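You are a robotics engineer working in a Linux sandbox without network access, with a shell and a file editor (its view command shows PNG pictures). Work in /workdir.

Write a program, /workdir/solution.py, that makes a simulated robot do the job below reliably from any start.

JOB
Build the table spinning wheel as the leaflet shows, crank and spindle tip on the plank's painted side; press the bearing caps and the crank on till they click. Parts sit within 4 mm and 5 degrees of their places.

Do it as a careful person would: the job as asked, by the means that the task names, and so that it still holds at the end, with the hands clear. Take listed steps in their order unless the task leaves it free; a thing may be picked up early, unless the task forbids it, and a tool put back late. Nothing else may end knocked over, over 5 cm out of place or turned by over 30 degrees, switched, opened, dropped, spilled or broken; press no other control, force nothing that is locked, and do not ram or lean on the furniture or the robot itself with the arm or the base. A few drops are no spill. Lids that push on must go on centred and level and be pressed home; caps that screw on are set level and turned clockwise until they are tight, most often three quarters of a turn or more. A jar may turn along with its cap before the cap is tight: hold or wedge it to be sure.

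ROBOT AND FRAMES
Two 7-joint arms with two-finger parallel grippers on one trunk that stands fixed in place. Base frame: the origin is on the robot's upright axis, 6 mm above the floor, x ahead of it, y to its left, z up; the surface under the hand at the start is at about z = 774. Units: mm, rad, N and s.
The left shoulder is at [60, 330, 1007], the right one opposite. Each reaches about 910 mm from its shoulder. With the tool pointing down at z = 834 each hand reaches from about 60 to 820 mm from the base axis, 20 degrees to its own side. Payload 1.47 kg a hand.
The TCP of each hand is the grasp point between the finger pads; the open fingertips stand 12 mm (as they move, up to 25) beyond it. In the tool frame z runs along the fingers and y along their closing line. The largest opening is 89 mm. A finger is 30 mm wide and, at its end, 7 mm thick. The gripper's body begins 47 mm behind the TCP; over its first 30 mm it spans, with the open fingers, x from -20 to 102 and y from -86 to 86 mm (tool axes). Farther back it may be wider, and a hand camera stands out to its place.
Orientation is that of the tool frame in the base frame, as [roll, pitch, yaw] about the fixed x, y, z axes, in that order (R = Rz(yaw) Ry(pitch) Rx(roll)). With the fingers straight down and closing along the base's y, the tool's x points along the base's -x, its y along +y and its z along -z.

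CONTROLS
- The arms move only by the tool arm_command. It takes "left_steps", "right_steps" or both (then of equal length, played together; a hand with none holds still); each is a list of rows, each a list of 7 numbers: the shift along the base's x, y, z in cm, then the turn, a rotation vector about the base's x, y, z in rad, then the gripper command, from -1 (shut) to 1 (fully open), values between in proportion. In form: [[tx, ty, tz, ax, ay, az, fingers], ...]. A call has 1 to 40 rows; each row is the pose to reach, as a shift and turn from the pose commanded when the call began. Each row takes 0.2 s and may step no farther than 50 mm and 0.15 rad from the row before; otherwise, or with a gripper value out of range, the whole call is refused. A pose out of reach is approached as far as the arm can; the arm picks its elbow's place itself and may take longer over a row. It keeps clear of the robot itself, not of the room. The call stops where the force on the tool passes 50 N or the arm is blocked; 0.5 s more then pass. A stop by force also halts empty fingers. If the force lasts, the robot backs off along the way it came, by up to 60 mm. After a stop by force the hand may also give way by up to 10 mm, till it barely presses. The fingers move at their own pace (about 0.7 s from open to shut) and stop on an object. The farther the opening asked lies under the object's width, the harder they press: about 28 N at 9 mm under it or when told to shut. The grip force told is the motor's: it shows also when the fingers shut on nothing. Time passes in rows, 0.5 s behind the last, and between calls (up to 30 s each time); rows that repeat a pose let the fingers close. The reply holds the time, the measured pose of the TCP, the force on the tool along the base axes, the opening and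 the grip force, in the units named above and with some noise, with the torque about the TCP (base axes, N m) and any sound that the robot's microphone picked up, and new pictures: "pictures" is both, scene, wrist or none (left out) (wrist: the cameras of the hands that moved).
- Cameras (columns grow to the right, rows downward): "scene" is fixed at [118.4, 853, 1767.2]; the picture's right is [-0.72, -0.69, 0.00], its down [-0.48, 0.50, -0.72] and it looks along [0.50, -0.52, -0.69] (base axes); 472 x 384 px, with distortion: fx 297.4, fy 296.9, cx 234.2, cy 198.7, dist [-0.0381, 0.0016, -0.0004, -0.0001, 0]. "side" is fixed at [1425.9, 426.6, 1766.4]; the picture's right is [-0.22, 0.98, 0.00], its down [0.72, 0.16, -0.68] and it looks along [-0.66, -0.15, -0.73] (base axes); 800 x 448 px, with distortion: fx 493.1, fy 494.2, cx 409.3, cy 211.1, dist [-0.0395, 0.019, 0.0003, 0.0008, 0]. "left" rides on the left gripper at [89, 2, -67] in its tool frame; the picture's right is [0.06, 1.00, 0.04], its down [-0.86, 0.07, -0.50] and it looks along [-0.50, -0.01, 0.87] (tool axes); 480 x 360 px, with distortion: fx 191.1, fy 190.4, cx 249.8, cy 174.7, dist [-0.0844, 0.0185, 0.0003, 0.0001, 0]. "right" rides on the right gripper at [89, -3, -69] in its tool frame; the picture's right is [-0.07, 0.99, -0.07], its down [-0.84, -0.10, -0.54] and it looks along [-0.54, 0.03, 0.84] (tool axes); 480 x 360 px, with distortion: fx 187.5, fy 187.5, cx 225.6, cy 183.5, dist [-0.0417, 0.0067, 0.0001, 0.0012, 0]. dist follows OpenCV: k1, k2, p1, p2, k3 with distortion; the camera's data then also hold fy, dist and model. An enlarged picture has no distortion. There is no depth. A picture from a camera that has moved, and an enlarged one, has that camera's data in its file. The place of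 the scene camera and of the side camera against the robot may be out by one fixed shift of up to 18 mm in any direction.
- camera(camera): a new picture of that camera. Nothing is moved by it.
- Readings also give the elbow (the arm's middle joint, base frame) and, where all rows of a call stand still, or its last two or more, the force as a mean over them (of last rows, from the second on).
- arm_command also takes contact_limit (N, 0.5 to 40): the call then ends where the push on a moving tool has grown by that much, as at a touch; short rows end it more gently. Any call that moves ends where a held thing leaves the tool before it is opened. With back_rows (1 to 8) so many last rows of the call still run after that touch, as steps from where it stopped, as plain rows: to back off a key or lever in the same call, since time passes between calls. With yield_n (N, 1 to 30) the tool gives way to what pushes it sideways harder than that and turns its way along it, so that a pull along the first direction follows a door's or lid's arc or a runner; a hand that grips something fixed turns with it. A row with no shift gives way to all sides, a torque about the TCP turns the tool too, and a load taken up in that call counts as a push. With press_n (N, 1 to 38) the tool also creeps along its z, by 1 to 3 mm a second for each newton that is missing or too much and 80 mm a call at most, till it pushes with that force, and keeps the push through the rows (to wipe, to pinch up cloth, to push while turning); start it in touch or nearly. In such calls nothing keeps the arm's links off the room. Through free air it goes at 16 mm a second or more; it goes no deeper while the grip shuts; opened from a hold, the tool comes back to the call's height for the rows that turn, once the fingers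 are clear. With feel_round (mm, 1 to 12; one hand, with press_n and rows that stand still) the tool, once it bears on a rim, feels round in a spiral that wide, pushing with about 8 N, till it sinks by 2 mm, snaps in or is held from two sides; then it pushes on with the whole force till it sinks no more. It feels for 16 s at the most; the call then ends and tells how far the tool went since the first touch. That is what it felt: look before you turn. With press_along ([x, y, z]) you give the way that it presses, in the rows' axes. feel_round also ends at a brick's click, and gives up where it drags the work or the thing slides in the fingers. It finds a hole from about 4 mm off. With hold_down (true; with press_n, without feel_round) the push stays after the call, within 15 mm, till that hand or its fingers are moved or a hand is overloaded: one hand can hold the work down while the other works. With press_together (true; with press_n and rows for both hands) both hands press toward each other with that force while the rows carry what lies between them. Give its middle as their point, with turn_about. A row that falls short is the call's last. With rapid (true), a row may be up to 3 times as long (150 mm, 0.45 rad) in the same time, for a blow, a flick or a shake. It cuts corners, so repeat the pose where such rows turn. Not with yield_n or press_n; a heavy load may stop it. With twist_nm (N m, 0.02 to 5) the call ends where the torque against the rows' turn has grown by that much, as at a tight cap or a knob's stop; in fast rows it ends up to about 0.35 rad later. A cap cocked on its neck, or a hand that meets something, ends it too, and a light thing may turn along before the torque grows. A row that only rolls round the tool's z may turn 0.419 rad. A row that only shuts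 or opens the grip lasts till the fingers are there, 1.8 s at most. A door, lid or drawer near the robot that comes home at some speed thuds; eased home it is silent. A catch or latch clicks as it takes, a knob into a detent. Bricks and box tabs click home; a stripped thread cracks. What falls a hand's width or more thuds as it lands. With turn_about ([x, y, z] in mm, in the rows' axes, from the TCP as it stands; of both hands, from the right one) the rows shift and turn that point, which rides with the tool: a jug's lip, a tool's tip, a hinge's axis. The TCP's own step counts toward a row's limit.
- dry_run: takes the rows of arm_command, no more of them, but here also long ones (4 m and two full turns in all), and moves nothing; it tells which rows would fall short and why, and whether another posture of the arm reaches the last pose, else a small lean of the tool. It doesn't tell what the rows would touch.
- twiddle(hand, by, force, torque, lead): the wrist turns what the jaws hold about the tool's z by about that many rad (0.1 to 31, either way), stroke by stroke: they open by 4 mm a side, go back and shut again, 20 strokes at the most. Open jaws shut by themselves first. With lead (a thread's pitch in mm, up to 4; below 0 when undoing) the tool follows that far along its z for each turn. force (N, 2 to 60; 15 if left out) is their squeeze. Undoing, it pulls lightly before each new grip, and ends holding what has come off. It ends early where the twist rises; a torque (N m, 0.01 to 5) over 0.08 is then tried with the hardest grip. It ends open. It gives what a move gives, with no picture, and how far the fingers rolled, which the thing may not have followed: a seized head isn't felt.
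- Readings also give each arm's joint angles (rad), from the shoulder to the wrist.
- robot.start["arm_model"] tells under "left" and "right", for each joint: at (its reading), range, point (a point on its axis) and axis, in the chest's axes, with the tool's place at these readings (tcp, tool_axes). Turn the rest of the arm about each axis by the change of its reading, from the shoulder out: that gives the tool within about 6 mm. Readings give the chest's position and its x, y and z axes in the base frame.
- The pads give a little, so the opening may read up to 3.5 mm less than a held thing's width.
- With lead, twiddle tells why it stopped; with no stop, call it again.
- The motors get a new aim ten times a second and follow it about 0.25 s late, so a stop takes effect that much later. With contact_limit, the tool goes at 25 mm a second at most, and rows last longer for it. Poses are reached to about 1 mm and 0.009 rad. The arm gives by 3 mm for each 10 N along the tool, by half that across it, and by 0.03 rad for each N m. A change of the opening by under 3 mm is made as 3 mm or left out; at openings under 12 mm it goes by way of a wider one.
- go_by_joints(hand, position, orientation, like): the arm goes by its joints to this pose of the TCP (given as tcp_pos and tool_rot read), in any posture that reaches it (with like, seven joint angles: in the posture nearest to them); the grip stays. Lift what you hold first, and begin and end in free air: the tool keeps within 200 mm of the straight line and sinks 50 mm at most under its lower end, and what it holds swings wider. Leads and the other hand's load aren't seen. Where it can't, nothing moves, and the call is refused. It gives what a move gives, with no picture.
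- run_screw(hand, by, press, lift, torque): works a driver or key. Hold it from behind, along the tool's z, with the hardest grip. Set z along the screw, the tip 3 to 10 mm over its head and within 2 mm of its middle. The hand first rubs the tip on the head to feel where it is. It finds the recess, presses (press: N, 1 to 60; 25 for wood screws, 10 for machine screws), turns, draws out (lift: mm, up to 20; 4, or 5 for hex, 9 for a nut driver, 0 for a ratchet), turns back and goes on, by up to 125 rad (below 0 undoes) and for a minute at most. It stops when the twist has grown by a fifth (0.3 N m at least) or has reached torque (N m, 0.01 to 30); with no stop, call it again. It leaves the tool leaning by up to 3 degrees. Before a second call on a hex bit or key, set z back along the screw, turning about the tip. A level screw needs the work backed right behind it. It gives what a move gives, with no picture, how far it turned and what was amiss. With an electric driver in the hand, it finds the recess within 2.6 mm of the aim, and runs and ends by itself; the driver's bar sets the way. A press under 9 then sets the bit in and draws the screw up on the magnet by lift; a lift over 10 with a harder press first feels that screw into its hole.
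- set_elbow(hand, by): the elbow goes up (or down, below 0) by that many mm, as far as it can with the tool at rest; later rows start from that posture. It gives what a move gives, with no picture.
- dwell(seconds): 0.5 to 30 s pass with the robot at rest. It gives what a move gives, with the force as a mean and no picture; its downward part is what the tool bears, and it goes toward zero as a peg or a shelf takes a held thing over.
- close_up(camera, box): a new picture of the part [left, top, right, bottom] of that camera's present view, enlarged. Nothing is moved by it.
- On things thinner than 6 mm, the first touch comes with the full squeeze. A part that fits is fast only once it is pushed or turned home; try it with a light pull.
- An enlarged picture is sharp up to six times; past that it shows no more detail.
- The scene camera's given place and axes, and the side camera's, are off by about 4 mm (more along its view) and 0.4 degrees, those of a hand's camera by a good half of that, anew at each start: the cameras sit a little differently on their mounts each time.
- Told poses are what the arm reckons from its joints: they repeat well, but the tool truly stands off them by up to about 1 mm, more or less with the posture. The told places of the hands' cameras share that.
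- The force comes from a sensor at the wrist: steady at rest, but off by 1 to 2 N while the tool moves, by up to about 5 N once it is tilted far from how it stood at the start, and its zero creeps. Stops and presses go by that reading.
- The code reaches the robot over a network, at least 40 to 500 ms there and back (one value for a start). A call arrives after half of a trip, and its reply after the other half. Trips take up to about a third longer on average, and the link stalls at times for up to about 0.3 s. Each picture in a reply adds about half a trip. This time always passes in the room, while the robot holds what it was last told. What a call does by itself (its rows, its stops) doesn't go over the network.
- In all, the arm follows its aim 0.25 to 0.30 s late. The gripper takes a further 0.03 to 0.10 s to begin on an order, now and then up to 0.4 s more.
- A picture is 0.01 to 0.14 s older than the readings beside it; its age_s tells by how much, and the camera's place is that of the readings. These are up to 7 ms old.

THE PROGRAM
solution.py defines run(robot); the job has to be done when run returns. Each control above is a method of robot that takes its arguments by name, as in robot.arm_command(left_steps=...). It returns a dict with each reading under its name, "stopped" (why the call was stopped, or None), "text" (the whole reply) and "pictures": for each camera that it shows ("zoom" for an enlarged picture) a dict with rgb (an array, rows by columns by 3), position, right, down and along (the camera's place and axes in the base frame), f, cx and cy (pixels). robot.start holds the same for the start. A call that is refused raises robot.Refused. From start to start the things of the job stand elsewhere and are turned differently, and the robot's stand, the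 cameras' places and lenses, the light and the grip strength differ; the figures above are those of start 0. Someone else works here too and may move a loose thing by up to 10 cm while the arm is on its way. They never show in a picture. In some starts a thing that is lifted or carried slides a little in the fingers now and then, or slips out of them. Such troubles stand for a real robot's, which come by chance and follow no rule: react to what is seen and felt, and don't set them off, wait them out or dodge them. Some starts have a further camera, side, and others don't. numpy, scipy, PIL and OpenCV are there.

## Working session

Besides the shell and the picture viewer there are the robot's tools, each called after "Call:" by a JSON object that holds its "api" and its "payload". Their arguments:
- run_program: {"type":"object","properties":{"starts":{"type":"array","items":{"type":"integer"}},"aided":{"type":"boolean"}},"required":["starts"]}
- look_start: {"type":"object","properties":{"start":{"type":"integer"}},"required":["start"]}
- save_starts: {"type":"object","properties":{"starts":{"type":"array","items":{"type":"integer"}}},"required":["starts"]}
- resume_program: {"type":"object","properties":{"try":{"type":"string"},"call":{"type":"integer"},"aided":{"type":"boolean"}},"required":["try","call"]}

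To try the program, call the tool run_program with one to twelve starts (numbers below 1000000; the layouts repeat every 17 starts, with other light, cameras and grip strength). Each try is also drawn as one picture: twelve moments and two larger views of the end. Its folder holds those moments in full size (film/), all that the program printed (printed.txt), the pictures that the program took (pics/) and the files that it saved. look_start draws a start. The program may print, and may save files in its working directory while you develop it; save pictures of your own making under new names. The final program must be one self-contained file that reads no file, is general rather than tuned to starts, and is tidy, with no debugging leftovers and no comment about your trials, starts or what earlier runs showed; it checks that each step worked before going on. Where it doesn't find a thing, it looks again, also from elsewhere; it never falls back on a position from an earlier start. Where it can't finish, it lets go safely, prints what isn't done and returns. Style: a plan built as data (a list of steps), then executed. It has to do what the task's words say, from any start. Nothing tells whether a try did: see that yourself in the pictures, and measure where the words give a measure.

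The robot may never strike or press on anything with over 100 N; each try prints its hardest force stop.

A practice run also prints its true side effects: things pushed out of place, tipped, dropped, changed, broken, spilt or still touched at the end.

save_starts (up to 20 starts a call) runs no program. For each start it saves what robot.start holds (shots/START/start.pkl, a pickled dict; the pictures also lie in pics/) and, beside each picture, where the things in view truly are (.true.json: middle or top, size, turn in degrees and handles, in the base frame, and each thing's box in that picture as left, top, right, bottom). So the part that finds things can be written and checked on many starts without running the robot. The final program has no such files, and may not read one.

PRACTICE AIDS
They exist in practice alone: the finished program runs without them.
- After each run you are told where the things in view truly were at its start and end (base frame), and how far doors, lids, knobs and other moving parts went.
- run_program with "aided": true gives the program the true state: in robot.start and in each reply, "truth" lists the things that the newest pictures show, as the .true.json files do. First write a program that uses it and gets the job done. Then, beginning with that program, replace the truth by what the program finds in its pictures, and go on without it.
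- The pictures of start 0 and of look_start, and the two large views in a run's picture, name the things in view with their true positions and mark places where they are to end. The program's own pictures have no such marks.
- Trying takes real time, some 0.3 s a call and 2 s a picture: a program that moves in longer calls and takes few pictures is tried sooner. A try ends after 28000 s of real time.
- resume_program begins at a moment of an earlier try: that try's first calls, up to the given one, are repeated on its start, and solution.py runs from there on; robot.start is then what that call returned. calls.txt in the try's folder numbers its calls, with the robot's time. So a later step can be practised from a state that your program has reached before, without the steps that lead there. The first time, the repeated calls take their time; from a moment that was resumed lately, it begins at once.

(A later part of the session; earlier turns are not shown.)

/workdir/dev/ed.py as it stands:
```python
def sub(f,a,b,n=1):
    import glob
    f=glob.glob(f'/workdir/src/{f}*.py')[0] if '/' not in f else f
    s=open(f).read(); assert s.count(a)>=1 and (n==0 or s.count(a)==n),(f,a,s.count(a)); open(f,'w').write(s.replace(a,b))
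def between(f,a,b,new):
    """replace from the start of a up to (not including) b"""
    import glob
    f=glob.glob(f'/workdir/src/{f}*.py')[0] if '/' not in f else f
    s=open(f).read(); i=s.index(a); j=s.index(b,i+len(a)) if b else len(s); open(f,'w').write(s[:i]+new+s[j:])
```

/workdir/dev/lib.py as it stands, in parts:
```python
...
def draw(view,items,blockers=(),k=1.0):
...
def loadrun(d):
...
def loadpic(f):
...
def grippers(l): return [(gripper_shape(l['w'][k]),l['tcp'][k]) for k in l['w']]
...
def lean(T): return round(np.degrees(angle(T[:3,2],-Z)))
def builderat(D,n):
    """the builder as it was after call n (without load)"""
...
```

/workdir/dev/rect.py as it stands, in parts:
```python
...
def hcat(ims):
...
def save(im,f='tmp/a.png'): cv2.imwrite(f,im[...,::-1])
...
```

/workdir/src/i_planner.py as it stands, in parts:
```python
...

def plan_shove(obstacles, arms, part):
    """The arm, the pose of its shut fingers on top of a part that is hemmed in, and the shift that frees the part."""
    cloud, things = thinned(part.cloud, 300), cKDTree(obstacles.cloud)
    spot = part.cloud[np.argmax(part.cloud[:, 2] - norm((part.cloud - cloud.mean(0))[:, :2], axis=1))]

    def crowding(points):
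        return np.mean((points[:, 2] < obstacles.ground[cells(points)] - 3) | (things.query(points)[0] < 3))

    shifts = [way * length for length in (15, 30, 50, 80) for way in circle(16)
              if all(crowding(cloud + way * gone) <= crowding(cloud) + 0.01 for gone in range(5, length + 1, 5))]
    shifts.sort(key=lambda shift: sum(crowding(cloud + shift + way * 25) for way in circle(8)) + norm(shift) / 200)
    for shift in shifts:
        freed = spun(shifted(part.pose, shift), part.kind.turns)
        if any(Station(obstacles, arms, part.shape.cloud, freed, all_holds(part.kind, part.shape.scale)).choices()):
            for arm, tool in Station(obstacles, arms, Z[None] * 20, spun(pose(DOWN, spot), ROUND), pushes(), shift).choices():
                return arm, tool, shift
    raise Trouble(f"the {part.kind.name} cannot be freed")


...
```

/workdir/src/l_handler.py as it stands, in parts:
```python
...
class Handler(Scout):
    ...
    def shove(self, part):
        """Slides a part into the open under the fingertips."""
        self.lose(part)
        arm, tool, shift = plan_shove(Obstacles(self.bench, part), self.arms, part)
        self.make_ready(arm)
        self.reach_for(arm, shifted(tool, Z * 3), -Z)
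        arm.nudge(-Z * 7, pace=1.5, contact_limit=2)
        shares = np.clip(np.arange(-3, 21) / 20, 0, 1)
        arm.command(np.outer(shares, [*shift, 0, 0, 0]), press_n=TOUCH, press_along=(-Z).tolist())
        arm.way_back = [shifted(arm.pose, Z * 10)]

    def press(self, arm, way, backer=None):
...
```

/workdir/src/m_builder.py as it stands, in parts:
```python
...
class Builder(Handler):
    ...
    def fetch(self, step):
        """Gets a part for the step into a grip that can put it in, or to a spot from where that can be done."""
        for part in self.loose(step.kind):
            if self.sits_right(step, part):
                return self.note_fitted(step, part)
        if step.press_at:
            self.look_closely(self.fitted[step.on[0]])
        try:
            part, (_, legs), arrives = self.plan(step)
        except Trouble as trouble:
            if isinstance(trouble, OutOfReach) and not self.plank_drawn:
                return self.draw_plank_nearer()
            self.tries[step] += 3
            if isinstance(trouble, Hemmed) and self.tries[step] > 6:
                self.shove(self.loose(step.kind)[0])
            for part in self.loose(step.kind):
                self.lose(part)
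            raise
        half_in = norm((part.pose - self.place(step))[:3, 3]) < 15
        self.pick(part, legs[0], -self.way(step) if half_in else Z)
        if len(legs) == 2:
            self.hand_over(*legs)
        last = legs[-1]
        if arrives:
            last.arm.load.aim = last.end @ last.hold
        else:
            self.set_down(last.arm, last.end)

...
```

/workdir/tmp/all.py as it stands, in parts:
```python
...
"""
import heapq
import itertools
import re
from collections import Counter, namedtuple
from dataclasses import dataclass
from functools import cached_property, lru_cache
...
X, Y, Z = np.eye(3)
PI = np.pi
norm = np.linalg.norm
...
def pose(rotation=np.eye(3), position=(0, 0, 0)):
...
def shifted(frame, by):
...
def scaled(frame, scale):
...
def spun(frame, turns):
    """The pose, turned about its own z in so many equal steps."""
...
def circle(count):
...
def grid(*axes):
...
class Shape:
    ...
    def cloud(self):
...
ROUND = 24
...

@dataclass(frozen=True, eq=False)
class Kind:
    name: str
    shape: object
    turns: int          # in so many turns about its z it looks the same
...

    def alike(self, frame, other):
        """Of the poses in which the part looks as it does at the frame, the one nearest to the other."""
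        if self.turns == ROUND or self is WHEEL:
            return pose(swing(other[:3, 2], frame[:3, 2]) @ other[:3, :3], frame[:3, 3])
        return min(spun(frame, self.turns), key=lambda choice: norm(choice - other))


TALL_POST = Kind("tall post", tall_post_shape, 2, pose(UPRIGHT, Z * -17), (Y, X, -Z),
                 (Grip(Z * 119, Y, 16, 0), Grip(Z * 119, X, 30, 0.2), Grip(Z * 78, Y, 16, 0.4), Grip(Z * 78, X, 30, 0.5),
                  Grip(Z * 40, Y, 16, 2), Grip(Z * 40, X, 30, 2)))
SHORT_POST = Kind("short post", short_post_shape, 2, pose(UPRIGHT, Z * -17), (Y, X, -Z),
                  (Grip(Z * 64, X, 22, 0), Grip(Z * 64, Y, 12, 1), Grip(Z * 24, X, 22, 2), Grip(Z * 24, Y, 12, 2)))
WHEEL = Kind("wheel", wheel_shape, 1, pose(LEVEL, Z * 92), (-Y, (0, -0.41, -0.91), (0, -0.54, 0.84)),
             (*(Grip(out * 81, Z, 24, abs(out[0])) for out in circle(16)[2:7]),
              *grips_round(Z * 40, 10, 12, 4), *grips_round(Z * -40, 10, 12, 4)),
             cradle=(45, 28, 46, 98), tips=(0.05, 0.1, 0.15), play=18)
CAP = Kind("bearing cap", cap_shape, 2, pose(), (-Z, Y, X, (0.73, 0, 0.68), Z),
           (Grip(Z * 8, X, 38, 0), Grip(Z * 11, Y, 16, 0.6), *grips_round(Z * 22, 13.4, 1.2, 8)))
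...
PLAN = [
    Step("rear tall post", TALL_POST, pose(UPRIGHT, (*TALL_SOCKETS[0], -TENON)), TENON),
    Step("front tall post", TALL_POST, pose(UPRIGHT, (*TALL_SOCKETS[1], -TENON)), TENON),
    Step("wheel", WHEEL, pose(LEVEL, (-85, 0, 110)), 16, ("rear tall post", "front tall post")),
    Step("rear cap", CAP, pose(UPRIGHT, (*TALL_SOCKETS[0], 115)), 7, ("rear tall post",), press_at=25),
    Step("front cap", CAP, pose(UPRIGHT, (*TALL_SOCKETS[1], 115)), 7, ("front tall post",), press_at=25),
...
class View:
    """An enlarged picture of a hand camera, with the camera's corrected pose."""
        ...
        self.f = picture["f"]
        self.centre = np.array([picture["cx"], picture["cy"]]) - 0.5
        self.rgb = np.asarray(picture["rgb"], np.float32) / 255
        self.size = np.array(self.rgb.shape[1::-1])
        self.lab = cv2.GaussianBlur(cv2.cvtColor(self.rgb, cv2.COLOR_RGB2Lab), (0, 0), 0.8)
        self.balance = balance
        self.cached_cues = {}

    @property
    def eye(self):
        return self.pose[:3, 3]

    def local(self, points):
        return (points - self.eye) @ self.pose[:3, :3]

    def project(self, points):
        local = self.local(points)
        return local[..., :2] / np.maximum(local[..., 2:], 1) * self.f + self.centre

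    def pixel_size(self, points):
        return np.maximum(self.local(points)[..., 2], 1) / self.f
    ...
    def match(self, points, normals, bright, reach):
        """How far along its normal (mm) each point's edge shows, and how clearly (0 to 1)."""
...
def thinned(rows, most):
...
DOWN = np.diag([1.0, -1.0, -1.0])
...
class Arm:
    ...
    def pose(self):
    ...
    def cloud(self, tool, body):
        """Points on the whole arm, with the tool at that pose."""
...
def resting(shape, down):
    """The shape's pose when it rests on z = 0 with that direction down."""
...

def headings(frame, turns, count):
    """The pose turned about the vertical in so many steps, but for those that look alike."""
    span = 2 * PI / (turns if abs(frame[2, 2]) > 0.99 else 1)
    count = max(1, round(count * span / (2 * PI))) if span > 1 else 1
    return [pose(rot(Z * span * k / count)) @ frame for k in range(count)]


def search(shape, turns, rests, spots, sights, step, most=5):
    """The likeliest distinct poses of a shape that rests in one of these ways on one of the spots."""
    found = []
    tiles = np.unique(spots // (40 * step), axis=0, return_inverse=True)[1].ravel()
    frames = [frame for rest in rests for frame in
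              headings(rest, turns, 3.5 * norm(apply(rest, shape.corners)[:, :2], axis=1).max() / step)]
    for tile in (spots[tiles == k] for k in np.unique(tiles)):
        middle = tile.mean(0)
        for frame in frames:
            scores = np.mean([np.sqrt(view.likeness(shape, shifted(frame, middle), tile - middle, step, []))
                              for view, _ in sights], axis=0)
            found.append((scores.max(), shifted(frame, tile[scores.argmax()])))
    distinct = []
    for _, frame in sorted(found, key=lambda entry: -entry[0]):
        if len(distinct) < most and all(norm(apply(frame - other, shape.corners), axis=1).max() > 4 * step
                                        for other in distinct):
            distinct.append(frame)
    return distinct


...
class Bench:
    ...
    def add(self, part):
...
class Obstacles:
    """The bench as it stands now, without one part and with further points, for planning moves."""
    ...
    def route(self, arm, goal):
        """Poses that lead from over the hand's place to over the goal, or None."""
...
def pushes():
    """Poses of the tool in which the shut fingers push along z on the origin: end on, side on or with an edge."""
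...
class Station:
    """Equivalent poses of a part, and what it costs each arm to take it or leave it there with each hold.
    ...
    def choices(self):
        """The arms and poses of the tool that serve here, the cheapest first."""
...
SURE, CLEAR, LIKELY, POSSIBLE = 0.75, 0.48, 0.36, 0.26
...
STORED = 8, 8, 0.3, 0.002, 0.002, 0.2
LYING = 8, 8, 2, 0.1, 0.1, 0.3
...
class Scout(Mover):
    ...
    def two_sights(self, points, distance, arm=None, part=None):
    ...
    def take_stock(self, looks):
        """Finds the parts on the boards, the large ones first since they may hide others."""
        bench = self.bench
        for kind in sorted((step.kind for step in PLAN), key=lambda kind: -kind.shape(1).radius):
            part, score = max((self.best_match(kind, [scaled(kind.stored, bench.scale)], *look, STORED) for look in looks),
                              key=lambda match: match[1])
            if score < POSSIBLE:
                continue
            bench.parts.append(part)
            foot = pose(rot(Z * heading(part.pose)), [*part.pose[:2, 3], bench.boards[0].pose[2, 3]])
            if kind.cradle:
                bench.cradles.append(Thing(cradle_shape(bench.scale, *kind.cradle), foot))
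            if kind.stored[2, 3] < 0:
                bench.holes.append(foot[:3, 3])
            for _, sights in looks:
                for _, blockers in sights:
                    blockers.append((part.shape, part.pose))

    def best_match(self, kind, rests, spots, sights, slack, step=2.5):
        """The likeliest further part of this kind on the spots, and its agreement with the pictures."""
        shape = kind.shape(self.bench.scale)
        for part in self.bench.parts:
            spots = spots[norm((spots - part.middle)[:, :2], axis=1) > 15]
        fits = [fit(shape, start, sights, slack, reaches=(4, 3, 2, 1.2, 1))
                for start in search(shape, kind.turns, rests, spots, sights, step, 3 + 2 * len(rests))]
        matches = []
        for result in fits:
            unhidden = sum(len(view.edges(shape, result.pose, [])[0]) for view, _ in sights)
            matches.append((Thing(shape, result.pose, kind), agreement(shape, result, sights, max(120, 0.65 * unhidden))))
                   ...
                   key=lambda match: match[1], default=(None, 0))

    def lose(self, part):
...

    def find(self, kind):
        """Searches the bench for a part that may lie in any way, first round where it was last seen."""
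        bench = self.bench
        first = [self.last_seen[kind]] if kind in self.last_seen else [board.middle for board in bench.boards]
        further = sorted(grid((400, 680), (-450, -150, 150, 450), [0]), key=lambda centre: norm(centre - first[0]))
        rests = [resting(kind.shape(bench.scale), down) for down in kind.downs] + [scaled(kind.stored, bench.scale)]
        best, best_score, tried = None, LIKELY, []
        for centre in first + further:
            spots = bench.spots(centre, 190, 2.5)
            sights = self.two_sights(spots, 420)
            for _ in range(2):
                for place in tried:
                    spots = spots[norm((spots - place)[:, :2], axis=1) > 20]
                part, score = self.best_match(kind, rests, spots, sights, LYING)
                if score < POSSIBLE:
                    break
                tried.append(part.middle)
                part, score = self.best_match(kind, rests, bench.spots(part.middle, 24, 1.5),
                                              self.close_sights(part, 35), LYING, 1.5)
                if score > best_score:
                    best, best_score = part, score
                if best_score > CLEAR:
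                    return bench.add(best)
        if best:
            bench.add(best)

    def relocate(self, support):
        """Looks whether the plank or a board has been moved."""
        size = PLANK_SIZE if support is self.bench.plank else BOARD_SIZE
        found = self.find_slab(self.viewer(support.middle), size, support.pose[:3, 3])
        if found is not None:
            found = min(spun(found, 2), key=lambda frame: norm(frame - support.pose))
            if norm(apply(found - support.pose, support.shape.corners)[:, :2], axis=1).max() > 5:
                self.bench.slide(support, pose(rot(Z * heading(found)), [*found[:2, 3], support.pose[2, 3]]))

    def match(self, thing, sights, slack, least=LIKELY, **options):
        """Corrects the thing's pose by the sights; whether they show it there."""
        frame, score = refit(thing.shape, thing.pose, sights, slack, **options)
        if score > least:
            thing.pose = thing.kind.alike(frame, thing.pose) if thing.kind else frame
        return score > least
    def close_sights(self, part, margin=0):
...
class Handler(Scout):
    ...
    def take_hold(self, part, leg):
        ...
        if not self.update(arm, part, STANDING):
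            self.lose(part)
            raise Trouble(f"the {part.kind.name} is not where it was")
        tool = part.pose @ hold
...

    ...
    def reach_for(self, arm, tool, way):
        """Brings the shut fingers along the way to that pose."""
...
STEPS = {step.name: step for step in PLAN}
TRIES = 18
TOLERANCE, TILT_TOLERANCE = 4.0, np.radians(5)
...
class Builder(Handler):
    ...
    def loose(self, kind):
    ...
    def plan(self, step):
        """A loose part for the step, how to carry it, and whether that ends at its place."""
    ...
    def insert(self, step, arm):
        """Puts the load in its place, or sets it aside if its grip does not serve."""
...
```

```bash
cd /workdir && export OMP_NUM_THREADS=1 OPENBLAS_NUM_THREADS=1; grep -c heapq src/*.py | grep -v ':0'; cat > tmp/e.py <<'E'
exec(open('dev/ed.py').read())
sub('a_','import heapq\n','')
sub('a_','from dataclasses','from contextlib import suppress\nfrom dataclasses')
sub('l_','''        self.lose(part)
        arm, tool, shift = plan_shove(Obstacles(self.bench, part), self.arms, part)''','''        arm, tool, shift = plan_shove(self.bench, self.arms, part)''')
sub('l_','''        arm.way_back = [shifted(arm.pose, Z * 10)]
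''','''        arm.way_back, part.pose = [shifted(arm.pose, Z * 10)], shifted(part.pose, shift)
''')
sub('m_','if isinstance(trouble, Hemmed) and self.tries[step] > 6:','if isinstance(trouble, Hemmed) and step.kind in self.last_seen:')
sub('m_','TRIES = 18','TRIES = 24')
sub('i_','def plan_shove(obstacles, arms, part):','def plan_shove(bench, arms, part):')
between('i_','''    cloud, things = thinned(part.cloud, 300)''','''
    def crowding''','''    cloud = thinned(part.cloud, 300)
    spot = part.cloud[np.argmax(part.cloud[:, 2] - norm((part.cloud - cloud.mean(0))[:, :2], axis=1))]
    obstacles, overhead = Obstacles(bench, part), Obstacles(bench, part, part.cloud[part.cloud[:, 2] > spot[2] + 3])
    things = cKDTree(obstacles.cloud)
''')
sub('i_','''            for arm, tool in Station(obstacles, arms, Z[None] * 20, spun(pose(DOWN, spot), ROUND), pushes(), shift).choices():''',
'''            for arm, tool in Station(overhead, arms, Z[None] * 20, spun(pose(DOWN, spot + Z * 3), ROUND), pushes(), shift).choices():''')
sub('l_','self.reach_for(arm, shifted(tool, Z * 3), -Z)','self.reach_for(arm, tool, -Z)')
sub('c_','''    def alike(self, frame, other):''','''    @property
    def round(self):
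        return self.turns == ROUND or self is WHEEL

    def alike(self, frame, other):''')
sub('c_','if self.turns == ROUND or self is WHEEL:','if self.round:')
sub('g_','''def headings(frame, turns, count):''','''def leanings(kind, scale):
    """Poses in which a part leans on something, with its lowest point on z = 0."""
    shape, sides = kind.shape(scale), [-Y] if kind.round else circle(8)[:8 // kind.turns]
    slopes = np.linspace(-PI / 2, PI / 2, int(PI * shape.radius / 13) + 3)[1:-1]
    return [resting(shape, side * np.cos(slope) + Z * np.sin(slope)) for side in sides for slope in slopes]


def headings(frame, turns, count):''')
between('k_','    def find(self, kind):','    def relocate(','''    def find(self, kind):
        """Searches the bench for a part that may lie in any way, first round where it was last seen."""
        bench = self.bench
        first = [self.last_seen[kind]] if kind in self.last_seen else [board.middle for board in bench.boards]
        further = sorted(grid((400, 680), (-450, -150, 150, 450), [0]), key=lambda centre: norm(centre - first[0]))
        areas = [(centre, 190, False) for centre in first + further]
        areas.insert(len(first), (first[0], 120, True))
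        best, best_score, tried = None, LIKELY, []
        for centre, half, leaning in areas:
            spots = bench.spots(centre, half, 2.5)
            sights = self.two_sights(spots, 420)
            for _ in range(1 if leaning else 2):
                for place in tried:
                    spots = spots[norm((spots - place)[:, :2], axis=1) > 20]
                part, score = self.best_stray(kind, spots, sights, 2.5, leaning)
                if score < POSSIBLE:
                    break
                tried.append(part.middle)
                part, score = self.make_out(part)
                if score > best_score:
                    best, best_score = part, score
                if best_score > CLEAR:
                    return bench.add(best)
        if best:
            bench.add(best)

    def best_stray(self, kind, spots, sights, step, leaning):
        """Like best_match, for a part that lies flat or for one that leans on something."""
        scale, table = self.bench.scale, self.bench.table
        if leaning:
            rests, spots = leanings(kind, scale), np.unique(np.vstack([spots, spots * [1, 1, 0] + Z * table]).round(1), axis=0)
        else:
            rests = [resting(kind.shape(scale), down) for down in kind.downs] + [scaled(kind.stored, scale)]
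        return self.best_match(kind, rests, spots, sights, LYING, step)

    def make_out(self, part):
        """The best match for a part that was spotted from afar, by a close look."""
        spots, sights = self.bench.spots(part.middle, 27, 1.5), self.close_sights(part, 35)
        matches = [self.best_stray(part.kind, spots, sights, 1.5, False)]
        if matches[0][1] < CLEAR:
            matches.append(self.best_stray(part.kind, spots, sights, 2, True))
        return max(matches, key=lambda match: match[1])

''')
sub('k_','search(shape, kind.turns, rests, spots, sights, step, 3 + 2 * len(rests))','search(shape, kind.turns, rests, spots, sights, step, min(3 + 2 * len(rests), 30))')
sub('g_','np.unique(spots // (40 * step), axis=0','np.unique((spots - spots.min(0)) // (50 * step), axis=0')
# survey: each kind is looked for on its own board first
between('k_','''        for kind in sorted((step.kind for step in PLAN)''','''            if score < POSSIBLE''','''        wheels = [self.best_match(WHEEL, [scaled(WHEEL.stored, bench.scale)], *look, STORED)[1] for look in looks]
        for kind in sorted((step.kind for step in PLAN), key=lambda kind: -kind.shape(1).radius):
            look = looks[np.argmax(wheels) if kind in WHEEL_PARTS else np.argmin(wheels)]
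            part, score = self.best_match(kind, [scaled(kind.stored, bench.scale)], *look, STORED)
''')
sub('c_','''

@dataclass(frozen=True, eq=False)
class Step:''','''WHEEL_PARTS = TALL_POST, WHEEL, CAP  # these share one parts board, the rest the other


@dataclass(frozen=True, eq=False)
class Step:''')
E
python3 tmp/e.py; cat > tmp/t1.py <<'E'
exec(open('dev/lib.py').read())
def sights(D,w,ns):
    return [(View(loadpic(l['file']),a.correction,a.balance),grippers(l)+[(t.shape,t.pose) for t in w.bench.parts+w.bench.supports]) for l in(D['log'][n-1] for n in ns) for a in w.arms if a.name==l['cam']]
if sys.argv[1]=='a':
    D=loadrun('runs/023_start35');w=builderat(D,86);w.bench.parts=[p for p in w.bench.parts if not(p.kind is TALL_POST and norm(p.middle-[587,575,855])>20)]
    S=sights(D,w,(84,86));t=time.time()
    p,s=w.best_stray(TALL_POST,w.bench.spots(np.array([549,478,0]),120,2.5),S,2.5,True);print(p.middle,p.pose[:3,2],s,time.time()-t)
    save(hcat([draw(v,[(p.shape,p.pose)]) for v,_ in S]))
else:
    D=loadrun('runs/023_start34');w=builderat(D,459);p=w.loose(SHORT_POST)[0];t=time.time()
    a,T,sh=plan_shove(w.bench,w.arms,p);print(a.name,T,sh,p.middle,p.pose[:3,2],time.time()-t)
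    D=loadrun('runs/023_start36');w=builderat(D,615);a=w.arms[1];print(w.obstacles(a).route(a,a.rest) is not None)
    D=loadrun('runs/023_start41');w=builderat(D,144)
    for _ in range(2):
        t=time.time();p,c,arr=w.plan(STEPS['wheel']);print(c.cost,arr,[(l.arm.name,l.opening,lean(l.start@l.hold),lean(l.end@l.hold),l.end[:3,3]) for l in c.legs],time.time()-t);p.pose=c.legs[-1].end
E
rm -f tmp/a.png; (python3 tmp/t1.py a & python3 tmp/t1.py b; wait)
```

```text
src/a_geometry.py:1
left [[  0.93  -0.26   0.25 697.79]
 [ -0.25  -0.97  -0.07 115.44]
 [  0.26   0.    -0.97 817.02]
 [  0.     0.     0.     1.  ]] [ 56.57 -56.57   0.  ] [690.09 120.23 780.79] [ 0.59 -0.81 -0.01] 1.4456400871276855
True
17.178843 False [('left', np.int64(45), 21, 45, array([421.04, 165.39, 884.45]))] 3.1581625938415527
0.025036966 True [('left', np.int64(59), 0, 0, array([558.45, 120.25, 905.34]))] 0.1391158103942871
[498.04 480.8  868.89] [0.44 0.15 0.88] 0.3543428890160791 126.3262505531311
```

```bash
cd /workdir && mkdir -p bak/ctx6 && cp src/*.py bak/ctx6/ && wc -l src/*.py && ls runs | tail -20
```

```text
   111 src/a_geometry.py
   276 src/b_shapes.py
    87 src/c_parts.py
   195 src/d_vision.py
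    73 src/e_gripper.py
   239 src/f_arm.py
   140 src/g_finding.py
   159 src/h_bench.py
   334 src/i_planner.py
    90 src/j_mover.py
   283 src/k_scout.py
   184 src/l_handler.py
   344 src/m_builder.py
  2515 total
021_start19
021_start23
021_start26
021_start29
021_start31
021_start32
022_start25
022_start27
022_start28
022_start30
022_start33
022_start40
022_start43
022_start46
023_start34
023_start35
023_start36
023_start37
023_start39
023_start41
```

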